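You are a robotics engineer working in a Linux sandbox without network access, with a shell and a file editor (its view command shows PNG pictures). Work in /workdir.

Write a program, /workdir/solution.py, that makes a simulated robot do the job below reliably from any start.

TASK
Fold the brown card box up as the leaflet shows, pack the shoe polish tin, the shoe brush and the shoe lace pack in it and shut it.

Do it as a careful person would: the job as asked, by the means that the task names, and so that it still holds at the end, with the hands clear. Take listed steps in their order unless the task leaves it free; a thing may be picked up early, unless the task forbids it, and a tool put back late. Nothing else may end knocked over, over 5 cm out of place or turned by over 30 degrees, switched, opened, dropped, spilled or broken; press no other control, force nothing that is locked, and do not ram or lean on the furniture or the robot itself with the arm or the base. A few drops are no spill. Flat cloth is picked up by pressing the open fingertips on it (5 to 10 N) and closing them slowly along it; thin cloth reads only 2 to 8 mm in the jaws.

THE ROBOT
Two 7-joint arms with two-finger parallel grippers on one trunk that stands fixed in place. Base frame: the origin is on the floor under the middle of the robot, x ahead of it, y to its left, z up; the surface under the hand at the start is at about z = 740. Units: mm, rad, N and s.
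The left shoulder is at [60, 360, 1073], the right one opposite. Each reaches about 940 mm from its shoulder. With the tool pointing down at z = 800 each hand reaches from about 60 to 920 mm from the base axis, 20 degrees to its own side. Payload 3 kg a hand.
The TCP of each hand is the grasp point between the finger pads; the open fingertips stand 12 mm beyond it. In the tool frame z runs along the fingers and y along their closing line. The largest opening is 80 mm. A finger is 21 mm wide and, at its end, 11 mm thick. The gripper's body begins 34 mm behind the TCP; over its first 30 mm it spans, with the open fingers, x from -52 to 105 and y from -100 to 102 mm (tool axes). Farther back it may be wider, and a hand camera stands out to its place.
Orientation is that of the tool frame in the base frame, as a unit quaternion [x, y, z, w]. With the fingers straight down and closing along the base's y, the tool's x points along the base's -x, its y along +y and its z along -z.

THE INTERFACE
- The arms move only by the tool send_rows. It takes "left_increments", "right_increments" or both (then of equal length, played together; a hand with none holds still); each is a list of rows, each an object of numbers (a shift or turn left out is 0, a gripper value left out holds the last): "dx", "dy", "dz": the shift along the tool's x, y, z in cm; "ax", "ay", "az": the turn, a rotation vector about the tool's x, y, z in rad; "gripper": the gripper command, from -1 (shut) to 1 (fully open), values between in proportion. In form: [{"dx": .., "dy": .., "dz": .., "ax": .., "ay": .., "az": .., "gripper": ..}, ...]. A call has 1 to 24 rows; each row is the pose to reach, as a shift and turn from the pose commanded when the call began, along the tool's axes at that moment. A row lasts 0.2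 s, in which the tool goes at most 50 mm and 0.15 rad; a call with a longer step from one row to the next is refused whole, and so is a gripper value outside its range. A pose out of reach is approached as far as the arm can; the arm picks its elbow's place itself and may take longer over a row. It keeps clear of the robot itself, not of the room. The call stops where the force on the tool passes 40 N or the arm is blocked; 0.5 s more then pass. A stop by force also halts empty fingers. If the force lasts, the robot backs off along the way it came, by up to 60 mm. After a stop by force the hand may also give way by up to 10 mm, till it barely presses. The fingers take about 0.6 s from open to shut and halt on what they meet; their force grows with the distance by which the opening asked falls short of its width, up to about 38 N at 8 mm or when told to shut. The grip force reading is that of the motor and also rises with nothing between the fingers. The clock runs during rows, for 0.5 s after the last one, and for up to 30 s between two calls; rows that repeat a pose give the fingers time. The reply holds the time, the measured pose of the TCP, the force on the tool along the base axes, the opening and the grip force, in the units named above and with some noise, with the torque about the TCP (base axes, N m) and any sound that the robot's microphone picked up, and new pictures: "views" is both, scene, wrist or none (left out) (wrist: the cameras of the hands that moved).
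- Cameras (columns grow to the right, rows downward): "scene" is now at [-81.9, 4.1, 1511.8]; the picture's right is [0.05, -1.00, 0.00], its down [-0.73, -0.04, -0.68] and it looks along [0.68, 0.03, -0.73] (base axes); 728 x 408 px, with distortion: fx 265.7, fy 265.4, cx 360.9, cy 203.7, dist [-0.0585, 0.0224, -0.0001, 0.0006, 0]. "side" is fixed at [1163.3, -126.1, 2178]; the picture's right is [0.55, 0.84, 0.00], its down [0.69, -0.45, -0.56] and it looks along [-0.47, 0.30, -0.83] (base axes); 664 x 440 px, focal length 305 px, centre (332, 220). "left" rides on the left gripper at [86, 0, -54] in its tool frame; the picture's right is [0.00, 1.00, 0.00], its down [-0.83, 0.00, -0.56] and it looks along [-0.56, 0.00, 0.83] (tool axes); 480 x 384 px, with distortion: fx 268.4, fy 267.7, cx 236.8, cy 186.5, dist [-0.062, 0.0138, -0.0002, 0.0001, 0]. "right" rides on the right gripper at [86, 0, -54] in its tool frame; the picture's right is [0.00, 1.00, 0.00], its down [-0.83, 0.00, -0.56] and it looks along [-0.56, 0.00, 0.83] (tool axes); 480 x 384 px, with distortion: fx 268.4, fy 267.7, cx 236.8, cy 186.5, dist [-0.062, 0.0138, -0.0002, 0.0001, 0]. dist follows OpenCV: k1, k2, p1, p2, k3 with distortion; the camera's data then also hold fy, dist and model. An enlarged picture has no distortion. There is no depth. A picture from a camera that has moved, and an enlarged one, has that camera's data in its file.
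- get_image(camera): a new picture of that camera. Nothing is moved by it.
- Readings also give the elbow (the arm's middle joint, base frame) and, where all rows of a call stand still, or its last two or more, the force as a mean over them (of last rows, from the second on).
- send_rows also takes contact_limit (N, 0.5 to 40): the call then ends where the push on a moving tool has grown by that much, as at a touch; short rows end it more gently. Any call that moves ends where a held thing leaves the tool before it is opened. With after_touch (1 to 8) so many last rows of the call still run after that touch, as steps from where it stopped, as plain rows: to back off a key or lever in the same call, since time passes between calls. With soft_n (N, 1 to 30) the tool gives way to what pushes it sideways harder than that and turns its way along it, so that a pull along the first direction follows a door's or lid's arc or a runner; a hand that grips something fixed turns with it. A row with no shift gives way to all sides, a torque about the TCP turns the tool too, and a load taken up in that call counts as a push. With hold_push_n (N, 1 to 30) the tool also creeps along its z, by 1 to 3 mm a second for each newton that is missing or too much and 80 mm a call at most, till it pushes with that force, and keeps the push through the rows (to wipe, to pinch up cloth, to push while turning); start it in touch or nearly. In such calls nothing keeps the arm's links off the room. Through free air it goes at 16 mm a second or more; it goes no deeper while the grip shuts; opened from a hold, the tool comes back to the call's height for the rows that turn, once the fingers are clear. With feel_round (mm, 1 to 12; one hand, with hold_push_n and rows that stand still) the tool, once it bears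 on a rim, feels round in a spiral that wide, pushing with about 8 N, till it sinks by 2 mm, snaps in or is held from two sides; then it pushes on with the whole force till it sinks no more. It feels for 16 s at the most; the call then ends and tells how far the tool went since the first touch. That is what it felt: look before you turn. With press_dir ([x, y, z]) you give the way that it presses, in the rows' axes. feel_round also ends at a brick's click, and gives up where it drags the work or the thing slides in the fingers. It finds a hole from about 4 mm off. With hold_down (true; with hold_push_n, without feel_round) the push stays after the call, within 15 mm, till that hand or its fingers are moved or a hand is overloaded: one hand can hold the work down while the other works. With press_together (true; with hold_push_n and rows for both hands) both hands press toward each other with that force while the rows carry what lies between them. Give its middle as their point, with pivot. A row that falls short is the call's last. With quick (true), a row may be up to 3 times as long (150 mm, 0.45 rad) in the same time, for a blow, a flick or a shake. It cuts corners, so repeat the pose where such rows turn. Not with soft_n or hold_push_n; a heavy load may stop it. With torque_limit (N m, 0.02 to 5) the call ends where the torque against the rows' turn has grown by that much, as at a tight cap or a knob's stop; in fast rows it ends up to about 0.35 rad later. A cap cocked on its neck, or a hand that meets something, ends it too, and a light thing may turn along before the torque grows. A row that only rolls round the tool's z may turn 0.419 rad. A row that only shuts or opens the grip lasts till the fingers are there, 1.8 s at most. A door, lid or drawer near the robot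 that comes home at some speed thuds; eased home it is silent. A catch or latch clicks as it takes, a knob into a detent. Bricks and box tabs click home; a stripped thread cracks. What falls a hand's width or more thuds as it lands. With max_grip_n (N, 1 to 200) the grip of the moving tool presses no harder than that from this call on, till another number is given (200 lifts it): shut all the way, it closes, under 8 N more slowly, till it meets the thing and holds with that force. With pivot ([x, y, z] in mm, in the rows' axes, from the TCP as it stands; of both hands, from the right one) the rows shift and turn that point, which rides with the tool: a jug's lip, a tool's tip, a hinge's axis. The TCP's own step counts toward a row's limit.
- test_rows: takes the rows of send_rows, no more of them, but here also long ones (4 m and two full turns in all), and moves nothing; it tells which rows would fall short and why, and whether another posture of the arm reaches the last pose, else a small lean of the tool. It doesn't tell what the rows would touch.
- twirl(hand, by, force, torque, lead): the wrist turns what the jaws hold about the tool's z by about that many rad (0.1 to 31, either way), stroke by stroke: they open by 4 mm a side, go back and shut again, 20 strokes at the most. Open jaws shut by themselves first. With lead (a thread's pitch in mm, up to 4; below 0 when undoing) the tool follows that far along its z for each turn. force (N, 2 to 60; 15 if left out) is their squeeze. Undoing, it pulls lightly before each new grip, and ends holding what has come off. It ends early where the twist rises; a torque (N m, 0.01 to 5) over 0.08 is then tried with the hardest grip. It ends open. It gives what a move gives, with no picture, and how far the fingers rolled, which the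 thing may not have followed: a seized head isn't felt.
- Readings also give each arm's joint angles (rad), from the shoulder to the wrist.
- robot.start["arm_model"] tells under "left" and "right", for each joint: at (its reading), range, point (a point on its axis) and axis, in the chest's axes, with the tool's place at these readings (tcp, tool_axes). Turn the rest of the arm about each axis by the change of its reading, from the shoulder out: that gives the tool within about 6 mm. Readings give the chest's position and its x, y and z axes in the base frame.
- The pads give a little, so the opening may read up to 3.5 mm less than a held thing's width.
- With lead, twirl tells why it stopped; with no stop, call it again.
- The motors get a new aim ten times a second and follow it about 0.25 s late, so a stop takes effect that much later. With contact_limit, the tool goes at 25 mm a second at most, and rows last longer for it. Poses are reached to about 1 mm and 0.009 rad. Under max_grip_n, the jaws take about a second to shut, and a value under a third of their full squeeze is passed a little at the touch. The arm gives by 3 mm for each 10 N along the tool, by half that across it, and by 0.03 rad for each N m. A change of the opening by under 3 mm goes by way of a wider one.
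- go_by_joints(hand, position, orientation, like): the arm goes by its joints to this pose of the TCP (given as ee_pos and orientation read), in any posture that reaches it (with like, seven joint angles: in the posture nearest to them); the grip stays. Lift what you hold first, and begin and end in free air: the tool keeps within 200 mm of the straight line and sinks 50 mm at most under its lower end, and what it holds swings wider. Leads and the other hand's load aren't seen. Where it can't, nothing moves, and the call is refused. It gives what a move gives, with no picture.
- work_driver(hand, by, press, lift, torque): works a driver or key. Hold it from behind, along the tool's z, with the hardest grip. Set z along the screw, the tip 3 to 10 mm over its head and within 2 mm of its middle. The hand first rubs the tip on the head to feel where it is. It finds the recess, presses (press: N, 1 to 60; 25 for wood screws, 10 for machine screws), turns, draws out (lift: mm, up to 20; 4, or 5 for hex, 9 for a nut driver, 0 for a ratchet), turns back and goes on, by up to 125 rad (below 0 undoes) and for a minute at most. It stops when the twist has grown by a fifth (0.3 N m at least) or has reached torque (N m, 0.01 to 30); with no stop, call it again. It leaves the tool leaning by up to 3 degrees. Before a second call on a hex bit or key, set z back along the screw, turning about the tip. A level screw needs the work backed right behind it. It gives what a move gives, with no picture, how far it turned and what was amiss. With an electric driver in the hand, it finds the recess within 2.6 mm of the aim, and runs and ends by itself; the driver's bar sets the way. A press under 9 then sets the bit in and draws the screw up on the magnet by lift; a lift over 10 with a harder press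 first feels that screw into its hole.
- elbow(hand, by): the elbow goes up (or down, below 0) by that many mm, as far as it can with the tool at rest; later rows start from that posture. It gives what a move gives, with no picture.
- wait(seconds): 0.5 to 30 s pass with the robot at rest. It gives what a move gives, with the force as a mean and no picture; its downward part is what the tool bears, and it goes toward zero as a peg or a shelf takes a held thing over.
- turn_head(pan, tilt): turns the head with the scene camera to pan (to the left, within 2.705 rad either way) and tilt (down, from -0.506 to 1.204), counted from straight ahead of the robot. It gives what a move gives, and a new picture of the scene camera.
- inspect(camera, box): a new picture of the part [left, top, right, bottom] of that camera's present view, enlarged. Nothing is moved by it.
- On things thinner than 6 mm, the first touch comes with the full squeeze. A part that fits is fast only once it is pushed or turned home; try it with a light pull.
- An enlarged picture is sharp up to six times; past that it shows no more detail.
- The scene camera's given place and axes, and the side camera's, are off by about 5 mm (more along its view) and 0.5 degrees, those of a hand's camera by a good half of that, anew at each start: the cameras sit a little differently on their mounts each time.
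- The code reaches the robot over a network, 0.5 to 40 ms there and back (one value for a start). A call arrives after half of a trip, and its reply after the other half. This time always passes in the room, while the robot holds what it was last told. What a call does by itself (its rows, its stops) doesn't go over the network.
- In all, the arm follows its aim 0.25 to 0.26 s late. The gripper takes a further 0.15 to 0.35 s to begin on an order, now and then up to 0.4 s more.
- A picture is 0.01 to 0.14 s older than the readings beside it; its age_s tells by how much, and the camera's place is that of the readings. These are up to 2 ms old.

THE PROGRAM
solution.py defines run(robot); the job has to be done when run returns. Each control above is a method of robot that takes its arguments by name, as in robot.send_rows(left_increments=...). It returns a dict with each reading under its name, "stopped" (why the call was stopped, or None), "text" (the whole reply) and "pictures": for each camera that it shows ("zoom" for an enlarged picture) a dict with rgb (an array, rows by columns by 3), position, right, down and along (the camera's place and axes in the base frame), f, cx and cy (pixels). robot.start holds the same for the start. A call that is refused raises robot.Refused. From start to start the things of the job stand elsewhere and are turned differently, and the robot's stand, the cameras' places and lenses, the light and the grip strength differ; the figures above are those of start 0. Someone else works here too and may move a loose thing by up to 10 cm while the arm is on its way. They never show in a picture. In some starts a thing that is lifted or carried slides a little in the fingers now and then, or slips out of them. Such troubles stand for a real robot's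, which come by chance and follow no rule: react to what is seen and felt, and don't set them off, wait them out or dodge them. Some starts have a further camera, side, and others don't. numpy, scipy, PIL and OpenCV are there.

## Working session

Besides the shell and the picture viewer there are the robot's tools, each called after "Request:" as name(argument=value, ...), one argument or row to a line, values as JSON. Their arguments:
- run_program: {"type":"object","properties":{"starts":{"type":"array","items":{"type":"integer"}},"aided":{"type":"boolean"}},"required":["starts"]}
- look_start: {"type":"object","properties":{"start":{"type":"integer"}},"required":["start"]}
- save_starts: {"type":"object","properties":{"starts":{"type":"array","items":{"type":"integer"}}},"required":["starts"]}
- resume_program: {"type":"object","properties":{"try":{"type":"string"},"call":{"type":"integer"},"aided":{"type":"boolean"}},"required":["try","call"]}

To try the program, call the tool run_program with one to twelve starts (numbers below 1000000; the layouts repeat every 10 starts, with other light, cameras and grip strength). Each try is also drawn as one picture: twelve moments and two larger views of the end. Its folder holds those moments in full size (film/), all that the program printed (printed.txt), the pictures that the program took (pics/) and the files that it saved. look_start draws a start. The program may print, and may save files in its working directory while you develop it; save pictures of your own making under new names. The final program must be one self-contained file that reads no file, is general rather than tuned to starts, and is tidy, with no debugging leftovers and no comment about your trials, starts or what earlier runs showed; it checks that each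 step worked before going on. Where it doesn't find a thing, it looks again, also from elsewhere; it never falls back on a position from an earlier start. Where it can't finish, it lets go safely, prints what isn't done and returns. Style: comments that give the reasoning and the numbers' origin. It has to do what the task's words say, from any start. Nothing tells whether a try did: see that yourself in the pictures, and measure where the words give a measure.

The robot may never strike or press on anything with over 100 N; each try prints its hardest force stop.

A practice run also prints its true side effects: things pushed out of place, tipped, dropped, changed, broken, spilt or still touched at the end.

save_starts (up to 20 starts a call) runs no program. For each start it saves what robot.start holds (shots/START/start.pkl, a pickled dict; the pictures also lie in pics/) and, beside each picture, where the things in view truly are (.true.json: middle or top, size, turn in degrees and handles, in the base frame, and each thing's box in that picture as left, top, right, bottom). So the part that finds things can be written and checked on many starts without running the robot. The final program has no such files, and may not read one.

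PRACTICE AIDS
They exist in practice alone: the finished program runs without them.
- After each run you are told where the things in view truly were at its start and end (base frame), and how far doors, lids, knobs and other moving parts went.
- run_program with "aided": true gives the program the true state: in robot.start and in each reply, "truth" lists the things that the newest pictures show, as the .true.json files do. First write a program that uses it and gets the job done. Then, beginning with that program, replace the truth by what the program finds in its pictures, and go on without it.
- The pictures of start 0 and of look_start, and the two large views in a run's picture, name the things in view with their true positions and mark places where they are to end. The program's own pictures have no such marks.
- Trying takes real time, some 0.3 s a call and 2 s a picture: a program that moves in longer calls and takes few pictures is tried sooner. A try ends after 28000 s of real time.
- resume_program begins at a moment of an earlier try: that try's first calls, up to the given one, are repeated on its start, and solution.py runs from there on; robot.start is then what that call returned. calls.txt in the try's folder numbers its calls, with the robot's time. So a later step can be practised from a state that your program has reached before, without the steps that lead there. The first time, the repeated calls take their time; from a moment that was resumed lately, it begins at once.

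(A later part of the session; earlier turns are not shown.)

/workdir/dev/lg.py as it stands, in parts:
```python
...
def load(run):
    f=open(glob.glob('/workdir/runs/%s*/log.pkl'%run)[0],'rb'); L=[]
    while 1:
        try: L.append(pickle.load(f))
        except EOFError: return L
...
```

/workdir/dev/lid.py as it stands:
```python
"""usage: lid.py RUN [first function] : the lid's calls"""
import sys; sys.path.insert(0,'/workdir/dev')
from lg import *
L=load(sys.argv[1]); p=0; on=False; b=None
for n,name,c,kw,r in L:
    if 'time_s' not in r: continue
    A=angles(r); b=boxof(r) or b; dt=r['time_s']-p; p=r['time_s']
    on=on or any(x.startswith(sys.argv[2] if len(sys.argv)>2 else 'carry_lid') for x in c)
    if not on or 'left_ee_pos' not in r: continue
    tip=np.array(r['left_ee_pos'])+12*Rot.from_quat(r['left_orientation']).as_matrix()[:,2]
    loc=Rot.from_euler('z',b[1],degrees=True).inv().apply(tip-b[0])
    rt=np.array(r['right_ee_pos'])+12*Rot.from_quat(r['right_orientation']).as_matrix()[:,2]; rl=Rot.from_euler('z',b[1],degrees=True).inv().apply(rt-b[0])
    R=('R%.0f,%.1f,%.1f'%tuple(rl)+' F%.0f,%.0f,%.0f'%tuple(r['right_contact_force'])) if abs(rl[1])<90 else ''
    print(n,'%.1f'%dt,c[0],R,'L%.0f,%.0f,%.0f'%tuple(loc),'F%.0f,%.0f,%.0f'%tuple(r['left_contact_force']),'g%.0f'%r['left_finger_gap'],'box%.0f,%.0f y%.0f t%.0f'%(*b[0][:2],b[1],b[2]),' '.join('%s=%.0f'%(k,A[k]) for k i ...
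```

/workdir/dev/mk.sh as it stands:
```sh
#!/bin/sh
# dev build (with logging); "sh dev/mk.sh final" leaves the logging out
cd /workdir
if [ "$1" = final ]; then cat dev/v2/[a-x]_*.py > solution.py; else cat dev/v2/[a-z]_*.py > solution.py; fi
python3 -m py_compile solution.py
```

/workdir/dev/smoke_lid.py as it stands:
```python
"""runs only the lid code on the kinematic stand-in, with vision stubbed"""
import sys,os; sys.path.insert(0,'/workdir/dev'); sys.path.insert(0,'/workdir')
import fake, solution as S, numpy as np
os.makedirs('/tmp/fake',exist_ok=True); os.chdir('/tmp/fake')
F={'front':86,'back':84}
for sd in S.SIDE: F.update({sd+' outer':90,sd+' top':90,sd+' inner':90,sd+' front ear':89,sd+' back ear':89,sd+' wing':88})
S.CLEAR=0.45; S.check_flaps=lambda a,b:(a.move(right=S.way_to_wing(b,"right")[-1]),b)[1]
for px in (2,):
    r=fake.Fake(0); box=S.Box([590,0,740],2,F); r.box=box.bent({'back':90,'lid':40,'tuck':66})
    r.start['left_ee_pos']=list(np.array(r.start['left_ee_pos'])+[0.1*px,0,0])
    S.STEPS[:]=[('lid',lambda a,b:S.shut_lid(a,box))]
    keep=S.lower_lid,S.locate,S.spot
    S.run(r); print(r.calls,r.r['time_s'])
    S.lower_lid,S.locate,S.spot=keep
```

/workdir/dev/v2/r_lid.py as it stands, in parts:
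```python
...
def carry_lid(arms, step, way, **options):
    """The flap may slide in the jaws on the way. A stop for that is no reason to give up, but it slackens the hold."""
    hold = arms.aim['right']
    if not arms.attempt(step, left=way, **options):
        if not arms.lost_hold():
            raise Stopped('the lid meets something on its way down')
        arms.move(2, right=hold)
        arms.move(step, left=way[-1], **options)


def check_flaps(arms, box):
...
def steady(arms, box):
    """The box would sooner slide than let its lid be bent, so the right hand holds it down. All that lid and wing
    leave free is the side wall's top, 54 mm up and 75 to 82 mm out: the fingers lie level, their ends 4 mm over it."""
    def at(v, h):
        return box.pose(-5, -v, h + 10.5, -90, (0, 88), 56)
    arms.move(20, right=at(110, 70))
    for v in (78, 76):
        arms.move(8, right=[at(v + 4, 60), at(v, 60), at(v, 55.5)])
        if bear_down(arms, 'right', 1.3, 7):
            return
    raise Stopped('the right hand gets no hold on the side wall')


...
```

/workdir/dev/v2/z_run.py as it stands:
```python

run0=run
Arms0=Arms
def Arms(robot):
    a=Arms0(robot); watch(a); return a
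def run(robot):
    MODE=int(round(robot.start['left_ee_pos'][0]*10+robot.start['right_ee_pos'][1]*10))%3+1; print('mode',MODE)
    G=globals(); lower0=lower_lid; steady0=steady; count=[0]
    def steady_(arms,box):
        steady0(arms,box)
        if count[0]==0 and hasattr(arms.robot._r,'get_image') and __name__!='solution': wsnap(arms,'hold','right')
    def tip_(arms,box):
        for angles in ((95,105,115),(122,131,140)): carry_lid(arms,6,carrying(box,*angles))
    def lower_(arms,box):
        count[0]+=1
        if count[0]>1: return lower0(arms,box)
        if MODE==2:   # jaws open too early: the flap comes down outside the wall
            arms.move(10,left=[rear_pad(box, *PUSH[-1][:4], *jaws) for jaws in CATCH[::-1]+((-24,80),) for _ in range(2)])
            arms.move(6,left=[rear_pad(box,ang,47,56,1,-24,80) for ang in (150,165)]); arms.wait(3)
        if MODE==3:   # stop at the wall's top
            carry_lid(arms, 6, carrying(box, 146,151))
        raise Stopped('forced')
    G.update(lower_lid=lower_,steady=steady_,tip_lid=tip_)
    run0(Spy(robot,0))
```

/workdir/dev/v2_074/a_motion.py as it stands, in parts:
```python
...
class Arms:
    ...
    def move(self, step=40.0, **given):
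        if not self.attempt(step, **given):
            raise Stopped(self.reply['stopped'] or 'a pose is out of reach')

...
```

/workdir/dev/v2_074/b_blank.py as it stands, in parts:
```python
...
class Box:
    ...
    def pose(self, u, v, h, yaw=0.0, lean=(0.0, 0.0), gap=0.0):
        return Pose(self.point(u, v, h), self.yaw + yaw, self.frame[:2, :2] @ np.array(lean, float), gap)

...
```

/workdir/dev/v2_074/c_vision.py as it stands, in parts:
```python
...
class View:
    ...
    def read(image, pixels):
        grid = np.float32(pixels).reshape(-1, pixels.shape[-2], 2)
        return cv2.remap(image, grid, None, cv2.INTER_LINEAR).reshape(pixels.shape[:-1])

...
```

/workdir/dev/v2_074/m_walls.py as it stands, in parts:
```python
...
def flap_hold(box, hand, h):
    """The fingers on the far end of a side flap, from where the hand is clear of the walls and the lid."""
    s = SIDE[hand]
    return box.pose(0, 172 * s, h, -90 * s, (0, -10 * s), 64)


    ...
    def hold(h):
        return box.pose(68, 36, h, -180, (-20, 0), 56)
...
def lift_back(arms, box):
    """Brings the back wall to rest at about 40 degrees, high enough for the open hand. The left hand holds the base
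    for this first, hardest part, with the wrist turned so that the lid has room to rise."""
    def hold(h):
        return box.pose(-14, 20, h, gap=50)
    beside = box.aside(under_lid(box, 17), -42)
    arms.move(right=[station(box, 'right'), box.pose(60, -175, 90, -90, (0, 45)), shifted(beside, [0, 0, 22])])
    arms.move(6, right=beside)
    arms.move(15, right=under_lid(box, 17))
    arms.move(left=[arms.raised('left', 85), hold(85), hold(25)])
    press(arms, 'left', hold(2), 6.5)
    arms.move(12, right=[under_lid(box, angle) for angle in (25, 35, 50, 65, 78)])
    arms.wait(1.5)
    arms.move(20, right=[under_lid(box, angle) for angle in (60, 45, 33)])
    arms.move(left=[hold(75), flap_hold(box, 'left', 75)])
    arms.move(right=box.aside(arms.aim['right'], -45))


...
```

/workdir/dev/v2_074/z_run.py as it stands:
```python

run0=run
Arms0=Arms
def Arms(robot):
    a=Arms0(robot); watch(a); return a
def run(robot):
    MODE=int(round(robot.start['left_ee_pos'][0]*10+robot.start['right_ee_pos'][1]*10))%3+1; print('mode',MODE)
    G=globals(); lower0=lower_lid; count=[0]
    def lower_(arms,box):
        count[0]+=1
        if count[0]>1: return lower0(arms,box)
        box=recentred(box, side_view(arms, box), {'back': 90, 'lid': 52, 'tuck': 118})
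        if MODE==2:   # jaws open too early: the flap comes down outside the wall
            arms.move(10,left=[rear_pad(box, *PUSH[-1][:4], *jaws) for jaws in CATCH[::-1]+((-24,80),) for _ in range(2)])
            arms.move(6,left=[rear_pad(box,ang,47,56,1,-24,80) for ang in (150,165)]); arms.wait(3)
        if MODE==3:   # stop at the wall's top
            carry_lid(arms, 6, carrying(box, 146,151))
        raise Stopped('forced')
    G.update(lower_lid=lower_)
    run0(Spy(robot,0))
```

View /workdir/runs/075_start43/s01_hold.png

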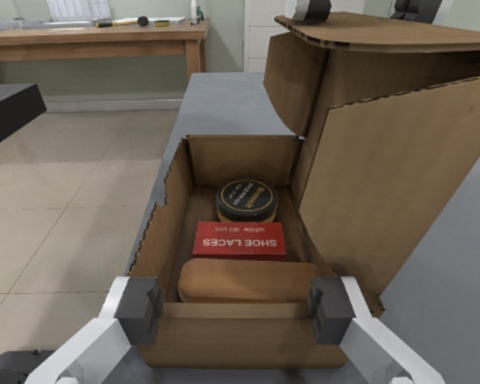

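```bash
cd /workdir; cat dev/lg.py | head -50; python3 dev/lg.py 075_start40 40 60 fW,bW,Lid,LLidw,RLidw,both | cut -c1-170; for r in 41 42 47; do python3 dev/lid.py 075_start$r steady | grep "carry_lid\|lower_lid:8" | cut -c1-125; done
```

```text
"""usage: lg.py RUN FROM TO [keys,...] : one line per call"""
import pickle,sys,glob,numpy as np
from scipy.spatial.transform import Rotation as Rot
np.set_printoptions(precision=0,suppress=True,linewidth=200)
SHORT={'left':'L','right':'R','front':'f','back':'b','wall':'W','outer':'o','inner':'i','ear':'E','top':'t','lid':'Lid','wing':'w','tuck':'tuck','flap':''}
def load(run):
    f=open(glob.glob('/workdir/runs/%s*/log.pkl'%run)[0],'rb'); L=[]
    while 1:
        try: L.append(pickle.load(f))
        except EOFError: return L
def angles(r): return {''.join(SHORT[w] for w in t['name'].split()[3:]):t['now'] for t in r.get('truth',[]) if 'now' in t}
def boxof(r):
    for t in r.get('truth',[]):
        if t['name']=='brown card box': return np.array([*t['centre'][:2],740]),t['yaw']+90,t['tilt']
if __name__=='__main__':
    L=load(sys.argv[1]); lo,hi=int(sys.argv[2]),int(sys.argv[3]); keys=sys.argv[4].split(',') if len(sys.argv)>4 else []
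    b=(np.array([584,0,740]),0,0)
    for n,name,c,kw,r in L:
        nb=boxof(r); b=nb or b
        if not lo<=n<=hi: continue
        R=Rot.from_euler('z',b[1],degrees=True); s='%d %s'%(n,c[0] if c else '')
        for h in('left','right'):
            if h+'_increments' in kw or 'both' in keys:
                tip=np.array(r[h+'_ee_pos'])+12*Rot.from_quat(r[h+'_orientation']).as_matrix()[:,2]; F=np.array(r[h+'_contact_force'])
                s+=' %s%s'%(h[0].upper(),','.join('%.0f'%x for x in R.inv().apply(tip-b[0])))+(' F'+','.join('%.0f'%x for x in F) if np.abs(F).max()>1.5 else '')+' g%.0f'%r[h+'_finger_gap']
        A=angles(r); s+=' |'+(' box%.0f,%.0f y%.0f%s'%(*b[0][:2],b[1],' t%.0f'%b[2] if b[2]>1 else '') if nb else '')+''.join(' %s=%.0f'%(k,A[k]) for k in keys if k in A)
        if 'things' in keys: s+=''.join(' %s%s/%.0f'%(t['name'][5:8],R.inv().apply(np.array(t['centre'])-b[0]),t['yaw']-b[1]) for t in r.get('truth',[]) if t['name'].startswith('shoe'))
        print(s+(' STOP' if r['stopped'] else '')+(' '+str(r['heard']) if r.get('heard') else ''))
40 raise_front:13 L13,45,4 F-0,-1,16 g44 R-92,-150,100 g0 | box591,19 y0 fW=80 bW=23 Lid=-0 LLidw=0
41 look:9 L13,45,4 F-0,-0,16 g44 R-48,-176,169 g0 | box591,19 y0 fW=80 bW=23 Lid=-0 LLidw=0
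42 lift_back:6 L13,45,4 F-1,-0,16 g44 R169,-143,33 g0 | box591,19 y0 fW=80 bW=23 Lid=-0 LLidw=0 RLidw=0
43 lift_back:7 L13,45,4 F-1,0,16 g44 R169,-142,11 g0 | box591,19 y0 fW=80 bW=23 Lid=-0 LLidw=0 RLidw=0
44 lift_back:8 L13,45,4 F-1,0,16 g44 R169,-101,11 g0 | box591,19 y0 fW=80 bW=23 Lid=-0 RLidw=0
45 lift_back:9 L-11,23,84 g49 R169,-102,11 g0 | box591,19 y0 fW=80 bW=23 Lid=-0 RLidw=0
46 lift_back:9 L-14,19,24 g50 R169,-102,11 g0 | box591,19 y0 fW=80 bW=23 Lid=-0 RLidw=0
47 press:3 L-13,19,5 g50 R169,-101,11 F-0,2,-0 g0 | box591,19 y0 fW=80 bW=23 Lid=-0 RLidw=0
48 press:5 L-13,18,2 F-4,2,12 g50 R169,-101,11 g0 | box591,19 y0 fW=80 bW=23 Lid=-0 RLidw=0
49 lift_back:11 L-13,18,2 F-3,1,13 g50 R87,-93,95 g0 | box591,19 y0 fW=80 bW=76 Lid=7 RLidw=8
50 lift_back:12 L-13,18,2 F-4,1,12 g50 R87,-93,95 g0 | box591,19 y0 fW=80 bW=76 Lid=7 RLidw=8
51 lift_back:13 L-12,18,2 F-2,2,14 g50 R160,-96,37 g0 | box591,19 y0 fW=80 bW=36 Lid=1 RLidw=1
52 lift_back:14 L-12,19,2 g50 R160,-96,37 g0 | box591,19 y0 fW=80 bW=35 Lid=1 RLidw=1 STOP
53 withdraw:6 L-41,200,120 g4 R-23,-212,120 g0 | box587,19 y-1 RLidw=1
54 withdraw:6 L-44,213,121 g0 R-37,-216,120 g0 | box587,19 y-1 RLidw=1
55 look:9 L-43,123,170 g0 R-39,-125,170 g0 | box587,19 y-1 fW=80
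56 look:9 L-18,169,150 g0 R-13,-171,150 g0 | box587,19 y-1 RLidw=1
57 raise_back:6 L-42,213,121 g64 R-44,-212,121 g77 | box587,19 y-1 LLidw=0
58 raise_back:6 L1,171,60 g64 R-46,-214,120 g80 | box587,19 y-1 fW=80 LLidw=0
59 raise_back:9 L1,171,60 g64 R104,-141,35 g80 | box587,19 y-1 LLidw=0 RLidw=1
60 raise_back:10 L1,171,60 g64 R104,-141,35 g80 | box587,19 y-1 LLidw=0 RLidw=1
261 3.1 carry_lid:3 R-6,-76.2,64.5 F-1,-0,10 L2,1,112 F-1,-0,2 g37 box594,-13 y-2 t0 Lid=24 tuck=114 
262 1.9 carry_lid:3 R-6,-76.4,64.5 F1,0,11 L-14,1,85 F-0,0,3 g37 box594,-13 y-2 t0 Lid=48 tuck=122 
278 4.7 carry_lid:3 R-4,-77.3,64.3 F-1,-0,12 L-32,2,106 F0,-0,-0 g80 box593,-14 y-2 t0 Lid=49 tuck=67 
279 5.3 carry_lid:3 R-4,-77.2,64.4 F0,0,11 L-14,1,85 F-2,-1,0 g37 box593,-14 y-2 t0 Lid=54 tuck=120 
280 0.9 carry_lid:3 R-4,-77.3,64.3 F0,-1,12 L-17,1,78 F-2,0,1 g37 box593,-14 y-2 t0 Lid=60 tuck=120 
281 1.6 carry_lid:3 R-4,-77.3,64.4 F-0,-1,12 L-22,1,70 F-2,1,1 g37 box593,-14 y-2 t0 Lid=66 tuck=114 
282 1.7 carry_lid:3 R-4,-77.4,64.4 F-1,0,13 L-34,0,70 F0,-0,1 g55 box593,-14 y-2 t0 Lid=68 tuck=100 
286 4.5 lower_lid:8 R-4,-77.4,64.3 F2,0,12 L-37,1,58 F-2,0,5 g54 box593,-14 y-2 t0 Lid=92 tuck=88 
281 3.0 carry_lid:3 R-5,-76.0,64.3 F-1,1,8 L4,1,112 F1,2,2 g37 box594,4 y1 t0 bW=92 Lid=23 tuck=115 
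282 1.7 carry_lid:3 R-5,-75.9,64.3 F0,-1,8 L-12,1,86 F-0,0,2 g37 box594,4 y1 t0 Lid=47 tuck=123 
298 4.7 carry_lid:3 R-6,-76.9,64.2 F1,-0,11 L-33,0,106 F0,0,-1 g80 box593,5 y2 t0 Lid=50 tuck=68 
299 4.8 carry_lid:3 R-6,-76.9,64.2 F0,-0,11 L-12,1,86 F-2,0,-0 g37 box593,5 y2 t0 Lid=52 tuck=123 
300 1.0 carry_lid:3 R-6,-76.9,64.2 F2,-0,12 L-16,0,78 F-1,-2,0 g38 box593,5 y2 t0 Lid=56 tuck=121 
301 1.6 carry_lid:3 R-6,-76.9,64.1 F-0,0,12 L-22,0,69 F-2,2,1 g37 box593,5 y2 t0 Lid=67 tuck=114 
302 1.7 carry_lid:3 R-6,-76.9,64.2 F0,1,12 L-33,1,71 F1,-1,1 g55 box593,5 y2 t0 Lid=68 tuck=100 
306 4.6 lower_lid:8 R-6,-75.9,64.1 F1,0,12 L-37,1,58 F-2,0,6 g55 box593,4 y2 t0 Lid=91 tuck=88 
260 2.9 carry_lid:3 R-5,-78.0,64.4 F0,-1,8 L4,-1,112 F-0,-0,2 g37 box597,13 y-1 t0 bW=92 Lid=23 tuck=115 
261 1.7 carry_lid:3 R-5,-77.9,64.4 F0,0,8 L-14,-1,86 F-1,-0,2 g37 box597,13 y-1 t0 Lid=48 tuck=121 
277 4.7 carry_lid:3 R-6,-77.2,64.4 F-1,0,9 L-33,1,106 F0,-1,1 g80 box594,14 y1 t0 Lid=49 tuck=66 
278 5.3 carry_lid:3 R-6,-77.1,64.4 F-0,-1,8 L-15,-1,86 F-3,-0,2 g37 box594,14 y1 t0 Lid=54 tuck=122 
279 0.9 carry_lid:3 R-6,-77.1,64.4 F1,-0,8 L-18,-1,79 F-2,-0,1 g37 box594,14 y1 t0 Lid=60 tuck=121 
280 1.1 carry_lid:3 R-6,-77.1,64.4 F0,-2,9 L-22,-1,71 F-1,0,2 g38 box594,14 y1 t0 Lid=65 tuck=114 
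281 1.7 carry_lid:3 R-6,-77.1,64.4 F0,-0,8 L-34,-1,71 F2,-0,0 g55 box594,14 y1 t0 Lid=67 tuck=101 
285 4.5 lower_lid:8 R-6,-78.0,64.2 F-0,-0,8 L-39,-2,58 F-1,-3,6 g54 box594,15 y1 t0 Lid=91 tuck=88 
```

```bash
cd /workdir; python3 - <<'E'
import sys; sys.path.insert(0,'/workdir/dev')
from lg import *
np.set_printoptions(precision=2)
for run in ('075_start40','075_start41','075_start47'):
  L=load(run); p=0
  for n,name,c,kw,r in L:
    if c and (c[0] in('lift_back:9','lift_back:13','lift_back:14') or c[0].startswith('press') and c[1].startswith('lift_back')):
        print(run,n,c[0],'%.1f'%(r['time_s']-p),np.array(r['left_joint angles']),np.array(r['left_ee_pos']),r['left_elbow'],len(kw.get('left_increments',[])))
        if n==52 and run.endswith('40'): print([{k:round(v,2) for k,v in x.items()} for x in kw['left_increments'][:4]]); print(r['text'][:400])
    p=r.get('time_s',p)
E
grep -a "passed its limit" runs/0[5-7]*/dev.txt | cut -c1-150
```

```text
075_start40 45 lift_back:9 5.9 [ 0.46  0.53  0.09  1.97 -0.05  0.67  0.18] [580.7  41.8 836.4] [266.8, 251.0, 1304.5] 24
075_start40 46 lift_back:9 2.0 [ 0.55  0.65  0.01  1.96 -0.01  0.53  0.56] [576.6  38.  775.8] [279.6, 225.4, 1272.4] 5
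075_start40 47 press:3 1.0 [ 0.55  0.7   0.01  1.95 -0.01  0.5   0.56] [577.5  38.  757.4] [286.2, 220.4, 1260.6] 2
075_start40 48 press:5 1.7 [ 0.55  0.71  0.01  1.94 -0.01  0.49  0.56] [578.2  37.2 753.9] [289.0, 220.3, 1260.4] 6
075_start40 51 lift_back:13 1.8 [ 0.55  0.71  0.01  1.94 -0.01  0.49  0.56] [578.5  37.1 753.8] [289.0, 220.3, 1260.4] 0
075_start40 52 lift_back:14 0.7 [ 0.55  0.71  0.01  1.94 -0.01  0.49  0.56] [578.7  37.6 754. ] [289.0, 220.3, 1260.4] 14
[{'dx': 0.0, 'dy': 0.0, 'dz': -3.98, 'ax': 0.0, 'ay': 0.0, 'az': 0.0, 'gripper': 0.25}, {'dx': 0.0, 'dy': 0.0, 'dz': -7.95, 'ax': 0.0, 'ay': 0.0, 'az': 0.0, 'gripper': 0.25}, {'dx': -0.12, 'dy': 1.28, 'dz': -7.95, 'ax': 0.01, 'ay': -0.0, 'az': 0.13, 'gripper': 0.28}, {'dx': -0.23, 'dy': 2.57, 'dz': -7.95, 'ax': 0.03, 'ay': -0.0, 'az': 0.26, 'gripper': 0.31}]
time_s: 125.7
left_ee_pos: [578.7, 37.6, 754.0]
left_orientation: [0.003, 1.0, 0.0, 0.0]
left_contact_force: [-0.2, -0.4, 1.1]
left_torque: [0.05, 0.02, -0.01]
left_finger_gap: 50.2
left_finger_force: 0.1
left_joint angles: [0.546, 0.707, 0.009, 1.941, -0.012, 0.494, 0.557]
left_elbow: [289.0, 220.3, 1260.4]
right_ee_pos: [750.9, -87.2, 783.4]
right_orientation: [0.625, 0.624, 0.332, -0.331]
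right
075_start41 40 lift_back:9 5.8 [ 0.49  0.58  0.11  1.89 -0.06  0.7   0.25] [578.3   5.9 836.7] [269.0, 240.9, 1294.4] 24
075_start41 41 lift_back:9 2.0 [ 0.58  0.69  0.02  1.9  -0.03  0.56  0.64] [574.8   3.  776.8] [279.8, 215.4, 1267.0] 5
075_start41 42 press:3 0.9 [ 0.58  0.73  0.02  1.88 -0.03  0.53  0.64] [575.    3.1 757.9] [284.7, 208.8, 1255.0] 2
075_start41 43 press:5 1.7 [ 0.59  0.74  0.02  1.87 -0.03  0.52  0.64] [575.4   1.6 754. ] [287.9, 206.5, 1248.3] 6
075_start41 46 lift_back:13 1.7 [ 0.59  0.74  0.02  1.87 -0.03  0.52  0.64] [575.5   1.6 754. ] [287.9, 206.5, 1248.3] 0
075_start41 47 lift_back:14 4.0 [-0.16  0.49  0.48  2.21 -0.1   0.45 -1.2 ] [585.7 156.6 827.3] [275.7, 354.8, 1318.0] 14
075_start47 42 lift_back:9 5.8 [ 0.47  0.55  0.1   1.94 -0.05  0.68  0.24] [581.4  28.2 837.4] [264.9, 246.0, 1299.9] 24
075_start47 43 lift_back:9 1.7 [ 0.56  0.66  0.01  1.94 -0.01  0.54  0.63] [576.2  25.1 778.9] [277.8, 217.0, 1270.7] 5
075_start47 44 press:3 0.9 [ 0.56  0.7   0.01  1.92 -0.01  0.52  0.63] [577.6  25.4 759.5] [284.3, 217.3, 1259.9] 2
075_start47 45 press:5 1.7 [ 0.56  0.72  0.01  1.91 -0.01  0.51  0.63] [578.6  24.9 753.9] [287.7, 215.5, 1256.1] 6
075_start47 48 lift_back:13 1.7 [ 0.56  0.72  0.01  1.91 -0.01  0.51  0.63] [578.9  24.7 753.8] [287.7, 215.5, 1256.1] 0
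075_start47 49 lift_back:14 4.1 [-0.17  0.47  0.46  2.23 -0.08  0.43 -1.21] [586.6 178.9 827.1] [271.0, 359.6, 1323.3] 14
runs/062_start10/dev.txt:   NOTE 146 ['roll_over:7', 'roll_in:4'] stopped in row 7 (right hand): the force on the tool passed its limit at 43 N (the r
runs/062_start10/dev.txt:   NOTE 152 ['roll_over:7', 'roll_in:4'] stopped in row 6 (right hand): the force on the tool passed its limit at 49 N (the r
runs/062_start17/dev.txt:   NOTE 173 ['roll_over:7', 'roll_in:4'] stopped in row 8 (left hand): the force on the tool passed its limit at 47 N (the re
runs/062_start17/dev.txt:   NOTE 179 ['roll_over:7', 'roll_in:4'] stopped in row 6 (left hand): the force on the tool passed its limit at 44 N (the re
runs/072_start111/dev.txt:   NOTE 151 ['raise_side:20', 'achieve:5'] stopped in row 12 (left hand): the force on the tool passed its limit at 40 N (th
runs/075_start40/dev.txt:   NOTE 52 ['lift_back:14', 'raise_back:4'] stopped in row 2 (left hand): the force on the tool passed its limit at 40 N (the
```

```bash
cd /workdir; python3 - <<'E'
p='dev/v2/r_lid.py'; s=open(p).read()
s=s.replace('''        arms.move(2, right=hold)
        arms.move(step, left=way[-1], **options)
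''','''        arms.move(2, right=hold)
        ahead = [pose for pose in way[:-1] if pose.tip[2] < arms.aim['left'].tip[2]]
        arms.move(step, left=ahead + way[-1:], **options)
''')
s=s.replace('''    leave free is the side wall's top, 54 mm up and 75 to 82 mm out: the fingers lie level, their ends 4 mm over it."""''',
'''    leave free is the side wall's top, 54 mm up and 75 to 82 mm out: the fingers lie level and end at its middle."""''')
s=s.replace("for v in (78, 76):","for v in (78.5, 76.5):")
open(p,'w').write(s)
p='dev/v2/m_walls.py'; s=open(p).read()
s=s.replace("    arms.move(left=[hold(75), flap_hold(box, 'left', 75)])","    arms.move(20, left=[hold(75), flap_hold(box, 'left', 75)])")
open(p,'w').write(s)
E
cp dev/z_run_full.py dev/v2/z_run.py; python3 dev/lg.py 075_start42 171 192 things | cut -c1-200; cat dev/v2/p_pack.py
```

```text
171 pick:10 L95,312,69 g80 | box594,1 y4 pol[ 95. 312.   9.]/-72 bru[  -6. -319.   11.]/-95 lac[ 116. -322.    9.]/-81
172 pick:15 L96,313,32 g70 | box594,1 y4 pol[ 95. 312.   9.]/-72 bru[  -6. -319.   11.]/-95 lac[ 116. -322.    9.]/-81
173 pick:16 L96,313,10 g70 | box594,1 y4 pol[ 95. 312.   9.]/-72 bru[  -6. -319.   11.]/-95 lac[ 116. -322.    9.]/-81
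174 pick:17 L96,313,10 g48 | box594,1 y4 pol[ 95. 313.   9.]/-72 bru[  -6. -319.   11.]/-95 lac[ 116. -322.    9.]/-81
175 carry:2 L-6,110,85 g25 | box594,1 y4 pol[ -8. 196.   9.]/-84 bru[  -6. -319.   11.]/-95 lac[ 116. -322.    9.]/-81 STOP
176 put_in:22 L-6,112,85 g58 | box594,1 y4 pol[ -8. 196.   9.]/-84 bru[  -6. -319.   11.]/-95 lac[ 116. -322.    9.]/-81
177 rise_and_look:3 L-6,113,100 g58 | box594,1 y4 pol[ -8. 196.   9.]/-84 bru[  -6. -319.   11.]/-95 lac[ 116. -322.    9.]/-81
178 rise_and_look:4 L-6,112,100 g80 | box594,1 y4 pol[ -8. 196.   9.]/-84 bru[  -6. -319.   11.]/-95 lac[ 116. -322.    9.]/-81
179 fetch:8 L-44,217,120 g0 R-48,-260,121 g0 | box594,1 y4 pol[ -8. 196.   9.]/-84 bru[  -6. -319.   11.]/-95 lac[ 116. -322.    9.]/-81
180 pick:8 L-44,216,120 g80 | box594,1 y4 pol[ -8. 196.   9.]/-84 bru[  -6. -319.   11.]/-95 lac[ 116. -322.    9.]/-81
181 pick:10 L-9,198,69 g80 | box594,1 y4 pol[ -8. 196.   9.]/-84 bru[  -6. -319.   11.]/-95 lac[ 116. -322.    9.]/-81
182 pick:15 L-7,196,32 g70 | box594,1 y4 pol[ -8. 196.   9.]/-84 bru[  -6. -319.   11.]/-95 lac[ 116. -322.    9.]/-81
183 pick:16 L-7,197,10 g70 | box594,1 y4 pol[ -8. 196.   9.]/-84 bru[  -6. -319.   11.]/-95 lac[ 116. -322.    9.]/-81
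184 pick:17 L-7,197,10 g48 | box594,1 y4 pol[ -8. 197.  10.]/-84 bru[  -6. -319.   11.]/-95 lac[ 116. -322.    9.]/-81
185 carry:2 L-6,185,86 g24 | box594,1 y4 pol[ -6. 199.   9.]/-81 bru[  -6. -319.   11.]/-95 lac[ 116. -322.    9.]/-81 STOP
186 put_in:22 L-5,187,86 g58 | box594,1 y4 pol[ -6. 199.   9.]/-81 bru[  -6. -319.   11.]/-95 lac[ 116. -322.    9.]/-81
187 rise_and_look:3 L-6,187,101 g58 | box594,1 y4 pol[ -6. 199.   9.]/-81 bru[  -6. -319.   11.]/-95 lac[ 116. -322.    9.]/-81
188 rise_and_look:4 L-6,187,101 g80 | box594,1 y4 pol[ -6. 199.   9.]/-81 bru[  -6. -319.   11.]/-95 lac[ 116. -322.    9.]/-81
189 fetch:8 L-44,216,122 g0 R-45,-259,119 g0 | box594,1 y4 pol[ -6. 199.   9.]/-81 bru[  -6. -319.   11.]/-95 lac[ 116. -322.    9.]/-81
190 pick:8 L-44,216,122 g80 | box594,1 y4 pol[ -6. 199.   9.]/-81 bru[  -6. -319.   11.]/-95 lac[ 116. -322.    9.]/-81
191 pick:10 L-8,200,72 g80 | box594,1 y4 pol[ -6. 199.   9.]/-81 bru[  -6. -319.   11.]/-95 lac[ 116. -322.    9.]/-81
192 pick:15 L-6,200,34 g70 | box594,1 y4 pol[ -6. 199.   9.]/-81 bru[  -6. -319.   11.]/-95 lac[ 116. -322.    9.]/-81


# --------------------------------------------------------------------------------------------------------- packing

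# Each thing's length and width, its berth (u, v), the fingertips' height over its underside, their height as they
# let go, and the stroke (from v to v) that first clears the berth. The fingers' roots reach the side walls with the
# pads at v = +-46, so tin and brush are set down nearer to the middle and pushed out to 40 and -46. That leaves room
# for the lace pack but not for the fingers beside it: they stop just over the brush (25), with 17 mm left to drop.
Thing = namedtuple('Thing', 'length width u v grip release stroke')
THINGS = {'tin': Thing(50, 50, -3, 12, 10, 13.5, None),
          'brush': Thing(80, 26, 2, -31, 9, 12.5, (-30, 2)),
          'lace pack': Thing(60, 30, 0, -9, 8, 27.5, (0, -20))}
ROOM = 195  # a thing nearer to the box's middle than this would bring the gripper's body down on the side wall


def find(arms, box, name):
    """Where the thing is: by the newest pictures, else from over the box, else from over each side of the table."""
    def tours():
        yield arms.views()
        for u, v, h, yaw in ((-45, 125, 170, 0), (0, 300, 200, 0), (130, 260, 200, -90)):
            yield arms.visit(**{hand: [station(box, hand), box.pose(u, v * s, h, yaw * s, gap=80)]
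                                for hand, s in SIDE.items()})
    for views in tours():
        for view in views:
            place = spot(view, box, name)
            if place is not None:
                return place
    raise Failure('the %s is not to be seen' % name)


def slide(arms, box, by):
    """Takes the box by its front wall and slides it this far to the left."""
    holder, goal = 'left' if by > 0 else 'right', Box(box.point(0, by), box.yaw, box.angles)
    take_front(arms, box, holder)
    arms.move(10, **{holder: front_pinch(goal, holder, 86)})
    leave_front(arms, goal, holder)
    return look(arms, goal)


def make_room(arms, box, hand, start, end):
    """Pushes the thing that went in last toward its side wall with the shut fingers, unless they land on something.
    They go 4 mm below the tin's top; 3 mm deeper, the gripper's body would bear on the walls and drag the box."""
    def at(v, h):
        return box.pose(-3, v, h, 0, (0, -3 * SIDE[hand]))
    arms.move(**{hand: [at(start, 100), at(start, 75)]})
    arms.move(15, **{hand: at(start, 34)})
    if arms.attempt(5, contact_limit=5, **{hand: at(start, 17)}):
        arms.move(4, **{hand: [at(end, 17)] * 3 + [at((start + end) / 2, 20)]})
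    return rise_and_look(arms, box, hand)


def rise_and_look(arms, box, hand):
    """Takes the hand straight up out of the box, opens it to clear its camera's view, and measures the box's place."""
    above = arms.raised(hand, TABLE + 100 - arms.aim[hand].tip[2])
    arms.move(20, max_grip_n=200, **{hand: above})
    found, share = locate(arms.visit(**{hand: above._replace(gap=80)}), box)
    return found if share > LIKELY else look(arms, box)


def pick(arms, box, hand, name, place):
    """Grips the thing across its width, after a look from close by in case it has been moved. The hand goes into
    the box at u = -3, clear of the lid, so it takes the thing as far off its middle as the berth is from there."""
    s, thing = SIDE[hand], THINGS[name]

    def over(h, gap):
        yaw = box.yaw if name == 'tin' else (place[2] + 90 + 60 * s) % 180 - 90 - 60 * s
        return Pose(np.r_[place[:2] - (3 + thing.u) * ray(yaw), TABLE + h], yaw, np.zeros(2), gap)
    arms.move(**{hand: station(box, hand, gap=80)})
    for _ in range(4):
        place, before = spot(arms.visit(**{hand: over(70, 80)})[0], box, name), place
        if place is None or abs(box.local(place)[1]) < ROOM - 10:
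            return False
        if np.linalg.norm(place[:2] - before[:2]) < 10:
            break
    arms.move(15, **{hand: over(32, thing.width + 20)})
    if arms.attempt(5, contact_limit=5, **{hand: over(thing.grip, thing.width + 20)}):
        if arms.grip(hand, 0, max_grip_n=20) > thing.width - 12:  # a thing on its side is up to 12 narrower
            return True
    arms.grip(hand, thing.width + 20, max_grip_n=200)
    arms.move(**{hand: arms.raised(hand, 60)})
    return False


def put_in(arms, box, hand, name):
    """Carries the thing low over the table, so that it can't fall far, lifts it over the wall and sets it down.
    If it has slid in the fingers and meets a wall, it is tried 6 mm to either side, and at last taken back."""
    s, thing = SIDE[hand], THINGS[name]

    def at(h, u=-3):
        # The lean keeps the gripper's body, which is lower on the side of the other arm, off the far wall.
        return box.pose(u, thing.v, h, 0, (0, -3 * s if thing.v * s < 25 else 0))

    def carry(step, way, **options):
        """Tells whether the thing is still held."""
        arms.attempt(step, **{hand: way}, **options)
        return arms.gap(hand) > thing.width - 12 and not arms.lost_hold()
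    way = [arms.aim[hand], arms.raised(hand, 34), box.pose(-8, 205 * s, 43), box.pose(-8, 205 * s, 85), at(85)]
    held = carry(25, way[1:])
    for u in (-3, 3, -9):
        held = held and carry(12, [at(75, u), at(70, u)]) and carry(5, at(thing.release, u), contact_limit=5)
        if not held or arms.aim[hand].tip[2] < TABLE + 45:
            break
    else:
        if carry(25, way[:0:-1]):
            carry(5, way[0], contact_limit=5)
    arms.grip(hand, thing.width + 8)


def fetch(arms, box, name, place):
    """One go at bringing the thing into the box, which ends with a new picture of it."""
    v = box.local(place)[1]
    hand = 'left' if v > 0 else 'right'
    s, other = SIDE[hand], OTHER[hand]
    if abs(v) < ROOM:
        return slide(arms, box, v - (ROOM + 10) * s)
    try:
        arms.move(**{hand: station(box, hand), other: [station(box, other), box.aside(station(box, other), -45 * s)]})
        if THINGS[name].stroke:
            box = make_room(arms, box, hand, *THINGS[name].stroke)
        if pick(arms, box, hand, name, place):
            put_in(arms, box, hand, name)
            return rise_and_look(arms, box, hand)
    except Stopped:
        withdraw(arms, box)
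    return look(arms, box)


def pack(arms, box, name):
    for _ in range(7):
        place = find(arms, box, name)
        if box.holds(place):
            return box
        box = fetch(arms, box, name, place)
    raise Failure('the %s does not get into the box' % name)


def outermost(box, name, place):
    """How far from the box's middle the thing reaches toward a side wall."""
    thing, turned = THINGS[name], 0 if name == 'tin' else place[2] - box.yaw
    return abs(box.local(place)[1]) + (thing.length * abs(sind(turned)) + thing.width * abs(cosd(turned))) / 2


def nudge(arms, box, place):
    """Draws a thing 18 mm from the side wall under the shut fingers, as near to that wall as their roots let them.
    The other hand stands against the far wall, or the box would come along."""
    u, v = box.local(place)
    hand = 'left' if v > 0 else 'right'
    s, other, u = SIDE[hand], OTHER[hand], np.clip(u, -20, 0)

    def stop(v):
        return box.pose(u, -v * s, 28, -90 * s, (0, 63 * s), 30)
    arms.move(**{hand: [station(box, hand), box.pose(u, 50 * s, 100), box.pose(u, 50 * s, 60)],
                 other: [station(box, other), station(box, other, 90, 40), stop(150)]})
    arms.move(10, **{other: stop(89)})
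    arms.attempt(5, contact_limit=4, **{hand: box.pose(u, 50 * s, 14)})
    pressed = arms.raised(hand, -1.5)
    arms.attempt(3, **{hand: [pressed, box.aside(pressed, -18 * s)]})
    arms.move(20, **{hand: arms.raised(hand, 75), other: stop(170)})


def clear_sides(arms, box):
    """The wings come down 70 mm from the middle. A thing that has slipped farther out would be in their way."""
    for _ in range(4):
        box = look(arms, box, hinges=['back'])
        seen = [(name, spot(view, box, name)) for view in arms.views() for name in THINGS]
        far = [place for name, place in seen
               if place is not None and box.holds(place) and outermost(box, name, place) > 69]
        if not far:
            break
        nudge(arms, box, far[0])
    else:
        box = look(arms, box)
    if abs(box.origin[1]) > 45:  # slid aside for a thing: back to where both hands reach the lid
        box = slide(arms, box, -box.origin[1])
    return box
```

```bash
cd /workdir; sh dev/mk.sh; python3 dev/smoke_lid.py 2>&1 | tail -2 | cut -c1-200; sh dev/mk.sh final; awk 'length>120' solution.py | wc -l; wc -l solution.py; python3 -m pyflakes solution.py 2>&1 | head; cp solution.py dev/final_076.py; cp -r dev/v2 dev/v2_076
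```

```text
Stopped: the lid does not stay shut. Not done: lid.
78 146.00000000000009
0
1556 solution.py
python3.13: No module named pyflakes
```

Request:
run_program(
  starts=[120,121,122,123,124,125,126,127,128,129],
)

```text
start 120: the program ran to its end; ended at 649 s after 275 calls; force stops 0; side effects: none; picture: runs/076_start120/film.png
truly, at the start (base frame, mm): brown card box middle [659.0, 35.0, 741.0], turned -127.0 degrees; shoe polish tin middle [605.0, 292.0, 749.0], turned -121.0 degrees; brown card box inside top [662.0, 33.0, 742.0], turned -127.0 degrees; shoe brush middle [641.0, -268.0, 751.0], turned -54.0 degrees; shoe lace pack middle [736.0, -251.0, 749.0], turned -92.0 degrees; brown card box right inner wall middle [561.0, -95.0, 741.0], turned to -0.0 degrees (shut 90.0, open 0.0); brown card box left front ear middle [660.0, 158.0, 741.0], turned to -0.0 degrees (shut 90.0, open 0.0); brown card box right wall top middle [578.0, -73.0, 741.0], turned to -0.0 degrees (shut 90.0, open 0.0); brown card box front wall middle [600.0, 80.0, 741.0], turned to 0.0 degrees (shut 90.0, open 0.0); brown card box right back ear middle [658.0, -88.0, 741.0], turned to 0.0 degrees (shut 90.0, open 0.0); brown card box right lid wing middle [723.0, -127.0, 741.0], turned to 0.0 degrees (shut 90.0, open 0.0); brown card box right outer wall middle [595.0, -50.0, 741.0], turned to -0.0 degrees (shut 90.0, open 0.0); brown card box left outer wall middle [723.0, 121.0, 741.0], turned to -0.0 degrees (shut 90.0, open 0.0); brown card box left wall top middle [740.0, 144.0, 741.0], turned to -0.0 degrees (shut 90.0, open 0.0); brown card box left inner wall middle [757.0, 166.0, 741.0], turned to -0.0 degrees (shut 90.0, open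 0.0); brown card box right front ear middle [541.0, -1.0, 741.0], turned to -0.0 degrees (shut 90.0, open 0.0)
truly, at the end (base frame, mm): brown card box middle [595.0, 24.0, 741.0], turned -91.0 degrees; shoe polish tin middle [596.0, 60.0, 751.0], turned -118.0 degrees; brown card box inside top [599.0, 24.0, 742.0], turned -91.0 degrees; shoe brush middle [599.0, -24.0, 753.0], turned -180.0 degrees; shoe lace pack middle [591.0, 15.0, 751.0], turned -180.0 degrees; brown card box right wall top middle [594.0, -55.0, 793.0], turned to 86.7 degrees (shut 90.0, open 0.0); brown card box right back ear middle [621.0, -55.0, 765.0], turned to 89.4 degrees (shut 90.0, open 0.0); brown card box right outer wall middle [594.0, -57.0, 767.0], turned to 89.5 degrees (shut 90.0, open 0.0); brown card box right inner wall middle [594.0, -52.0, 768.0], turned to 92.4 degrees (shut 90.0, open 0.0); brown card box right lid wing middle [594.0, -49.0, 772.0], turned to 88.9 degrees (shut 90.0, open 0.0); brown card box left wall top middle [596.0, 102.0, 793.0], turned to 89.5 degrees (shut 90.0, open 0.0); brown card box right front ear middle [565.0, -55.0, 767.0], turned to 89.4 degrees (shut 90.0, open 0.0); brown card box left front ear middle [566.0, 103.0, 767.0], turned to 89.4 degrees (shut 90.0, open 0.0); brown card box left outer wall middle [596.0, 105.0, 767.0], turned to 89.5 degrees (shut 90.0, open 0.0); brown card box left lid wing middle [595.0, 96.0, 772.0], turned to 88.8 degrees (shut 90.0, open 0.0); brown card box left inner wall middle [596.0, 99.0, 768.0], turned to 89.6 degrees (shut 90.0, open 0.0)
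truly, parts that move: brown card box right inner wall turns from 90 (shut) to 0 (open) degrees: -0 at the start, -0 to 108.8 on the way, 92.4 at the end; brown card box left front ear turns from 90 (shut) to 0 (open) degrees: -0 at the start, -3.7 to 158.3 on the way, 89.4 at the end; brown card box right wall top turns from 90 (shut) to 0 (open) degrees: -0 at the start, -0.4 to 87.6 on the way, 86.7 at the end; brown card box front wall turns from 90 (shut) to 0 (open) degrees: 0 at the start, 0 to 139.4 on the way, 85.1 at the end; brown card box right back ear turns from 90 (shut) to 0 (open) degrees: 0 at the start, -1.1 to 151.6 on the way, 89.4 at the end; brown card box right lid wing turns from 90 (shut) to 0 (open) degrees: 0 at the start, 0 to 151 on the way, 88.9 at the end; brown card box right outer wall turns from 90 (shut) to 0 (open) degrees: -0 at the start, -2 to 90.7 on the way, 89.5 at the end; brown card box left outer wall turns from 90 (shut) to 0 (open) degrees: -0 at the start, -2 to 90.7 on the way, 89.5 at the end
The box is folded, packed and shut.

start 121: the program ran to its end; ended at 674 s after 283 calls; force stops 0; side effects: none; picture: runs/076_start121/film.png
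truly, at the start (base frame, mm): brown card box middle [640.0, 74.0, 741.0], turned -71.0 degrees; shoe polish tin middle [625.0, 293.0, 749.0], turned -71.0 degrees; brown card box inside top [644.0, 75.0, 742.0], turned -71.0 degrees; shoe brush middle [624.0, -272.0, 751.0], turned -96.0 degrees; shoe lace pack middle [733.0, -318.0, 749.0], turned -86.0 degrees; brown card box left front ear middle [540.0, 145.0, 741.0], turned to -0.0 degrees (shut 90.0, open 0.0); brown card box left wall top middle [597.0, 202.0, 741.0], turned to -0.0 degrees (shut 90.0, open 0.0); brown card box left inner wall middle [588.0, 228.0, 741.0], turned to -0.0 degrees (shut 90.0, open 0.0); brown card box left outer wall middle [606.0, 175.0, 741.0], turned to -0.0 degrees (shut 90.0, open 0.0); brown card box front wall middle [570.0, 50.0, 741.0], turned to 0.0 degrees (shut 90.0, open 0.0); brown card box left back ear middle [678.0, 191.0, 741.0], turned to 0.0 degrees (shut 90.0, open 0.0); brown card box back wall middle [711.0, 97.0, 741.0], turned to -0.0 degrees (shut 90.0, open 0.0); brown card box right front ear middle [603.0, -44.0, 741.0], turned to -0.0 degrees (shut 90.0, open 0.0); brown card box right inner wall middle [692.0, -81.0, 741.0], turned to -0.0 degrees (shut 90.0, open 0.0); brown card box left lid wing middle [753.0, 208.0, 741.0], turned to 0.0 degrees (shut 90.0, open 0.0); brown card box right wall top middle [684.0, -55.0, 741.0], turned to -0.0 degrees (shut 90.0, open 0.0)
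truly, at the end (base frame, mm): brown card box middle [592.0, -10.0, 741.0], turned -91.0 degrees; shoe polish tin middle [592.0, 28.0, 751.0], turned -81.0 degrees; brown card box inside top [596.0, -10.0, 742.0], turned -91.0 degrees; shoe brush middle [592.0, -53.0, 753.0], turned 179.0 degrees; shoe lace pack middle [591.0, -18.0, 751.0], turned 179.0 degrees; brown card box right wall top middle [591.0, -88.0, 793.0], turned to 86.1 degrees (shut 90.0, open 0.0); brown card box right back ear middle [618.0, -89.0, 765.0], turned to 89.4 degrees (shut 90.0, open 0.0); brown card box right outer wall middle [591.0, -91.0, 767.0], turned to 89.5 degrees (shut 90.0, open 0.0); brown card box right inner wall middle [591.0, -85.0, 768.0], turned to 93.1 degrees (shut 90.0, open 0.0); brown card box right lid wing middle [591.0, -82.0, 772.0], turned to 90.0 degrees (shut 90.0, open 0.0); brown card box left wall top middle [594.0, 69.0, 793.0], turned to 89.8 degrees (shut 90.0, open 0.0); brown card box right front ear middle [561.0, -88.0, 767.0], turned to 89.4 degrees (shut 90.0, open 0.0); brown card box left front ear middle [564.0, 70.0, 767.0], turned to 89.4 degrees (shut 90.0, open 0.0); brown card box left outer wall middle [594.0, 72.0, 767.0], turned to 89.5 degrees (shut 90.0, open 0.0); brown card box left lid wing middle [593.0, 63.0, 772.0], turned to 88.8 degrees (shut 90.0, open 0.0); brown card box left inner wall middle [593.0, 66.0, 768.0], turned to 89.4 degrees (shut 90.0, open 0.0)
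truly, parts that move: brown card box left front ear turns from 90 (shut) to 0 (open) degrees: -0 at the start, -6.2 to 156.9 on the way, 89.4 at the end; brown card box left wall top turns from 90 (shut) to 0 (open) degrees: -0 at the start, -0.3 to 92.1 on the way, 89.8 at the end; brown card box left inner wall turns from 90 (shut) to 0 (open) degrees: -0 at the start, -0 to 107.5 on the way, 89.4 at the end; brown card box left outer wall turns from 90 (shut) to 0 (open) degrees: -0 at the start, -2.8 to 90.8 on the way, 89.5 at the end; brown card box front wall turns from 90 (shut) to 0 (open) degrees: 0 at the start, 0 to 140.7 on the way, 85.6 at the end; brown card box left back ear turns from 90 (shut) to 0 (open) degrees: 0 at the start, -4.1 to 153.2 on the way, 89.3 at the end; brown card box back wall turns from 90 (shut) to 0 (open) degrees: -0 at the start, -0 to 91.2 on the way, 91.2 at the end; brown card box right front ear turns from 90 (shut) to 0 (open) degrees: -0 at the start, -6.2 to 155.3 on the way, 89.4 at the end
The box is folded, packed and shut.

start 122: the program ran to its end; ended at 649 s after 274 calls; force stops 0; side effects: none; picture: runs/076_start122/film.png
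truly, at the start (base frame, mm): brown card box middle [638.0, 65.0, 741.0], turned -61.0 degrees; shoe polish tin middle [667.0, 319.0, 749.0], turned -68.0 degrees; brown card box inside top [642.0, 67.0, 742.0], turned -61.0 degrees; shoe brush middle [610.0, -318.0, 751.0], turned -91.0 degrees; shoe lace pack middle [732.0, -312.0, 749.0], turned -77.0 degrees; brown card box left inner wall middle [558.0, 207.0, 741.0], turned to -0.0 degrees (shut 90.0, open 0.0); brown card box left back ear middle [653.0, 187.0, 741.0], turned to 0.0 degrees (shut 90.0, open 0.0); brown card box left wall top middle [572.0, 183.0, 741.0], turned to -0.0 degrees (shut 90.0, open 0.0); brown card box left outer wall middle [586.0, 158.0, 741.0], turned to -0.0 degrees (shut 90.0, open 0.0); brown card box left lid wing middle [723.0, 218.0, 741.0], turned to 0.0 degrees (shut 90.0, open 0.0); brown card box left front ear middle [526.0, 116.0, 741.0], turned to -0.0 degrees (shut 90.0, open 0.0); brown card box back wall middle [703.0, 102.0, 741.0], turned to -0.0 degrees (shut 90.0, open 0.0); brown card box lid middle [767.0, 138.0, 741.0], turned to -0.0 degrees (shut 90.0, open 0.0); brown card box tuck flap middle [828.0, 172.0, 741.0], turned to -0.0 degrees (shut 90.0, open 0.0); brown card box front wall middle [574.0, 29.0, 741.0], turned to 0.0 degrees (shut 90.0, open 0.0); brown card box right back ear middle [750.0, 14.0, 741.0], turned to 0.0 degrees (shut 90.0, open 0.0)
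truly, at the end (base frame, mm): brown card box middle [595.0, 4.0, 741.0], turned -90.0 degrees; shoe polish tin middle [597.0, 43.0, 751.0], turned -74.0 degrees; brown card box inside top [599.0, 4.0, 742.0], turned -90.0 degrees; shoe brush middle [600.0, -39.0, 753.0], turned -179.0 degrees; shoe lace pack middle [594.0, -3.0, 751.0], turned -180.0 degrees; brown card box right wall top middle [595.0, -75.0, 793.0], turned to 86.9 degrees (shut 90.0, open 0.0); brown card box right back ear middle [622.0, -74.0, 765.0], turned to 89.4 degrees (shut 90.0, open 0.0); brown card box right outer wall middle [595.0, -77.0, 767.0], turned to 89.5 degrees (shut 90.0, open 0.0); brown card box right inner wall middle [595.0, -72.0, 768.0], turned to 92.3 degrees (shut 90.0, open 0.0); brown card box right lid wing middle [594.0, -68.0, 772.0], turned to 91.9 degrees (shut 90.0, open 0.0); brown card box left wall top middle [595.0, 83.0, 793.0], turned to 90.1 degrees (shut 90.0, open 0.0); brown card box right front ear middle [565.0, -74.0, 767.0], turned to 89.4 degrees (shut 90.0, open 0.0); brown card box left front ear middle [566.0, 83.0, 767.0], turned to 89.4 degrees (shut 90.0, open 0.0); brown card box left outer wall middle [595.0, 85.0, 767.0], turned to 89.5 degrees (shut 90.0, open 0.0); brown card box left lid wing middle [595.0, 77.0, 772.0], turned to 88.8 degrees (shut 90.0, open 0.0); brown card box left inner wall middle [595.0, 80.0, 768.0], turned to 89.1 degrees (shut 90.0, open 0.0)
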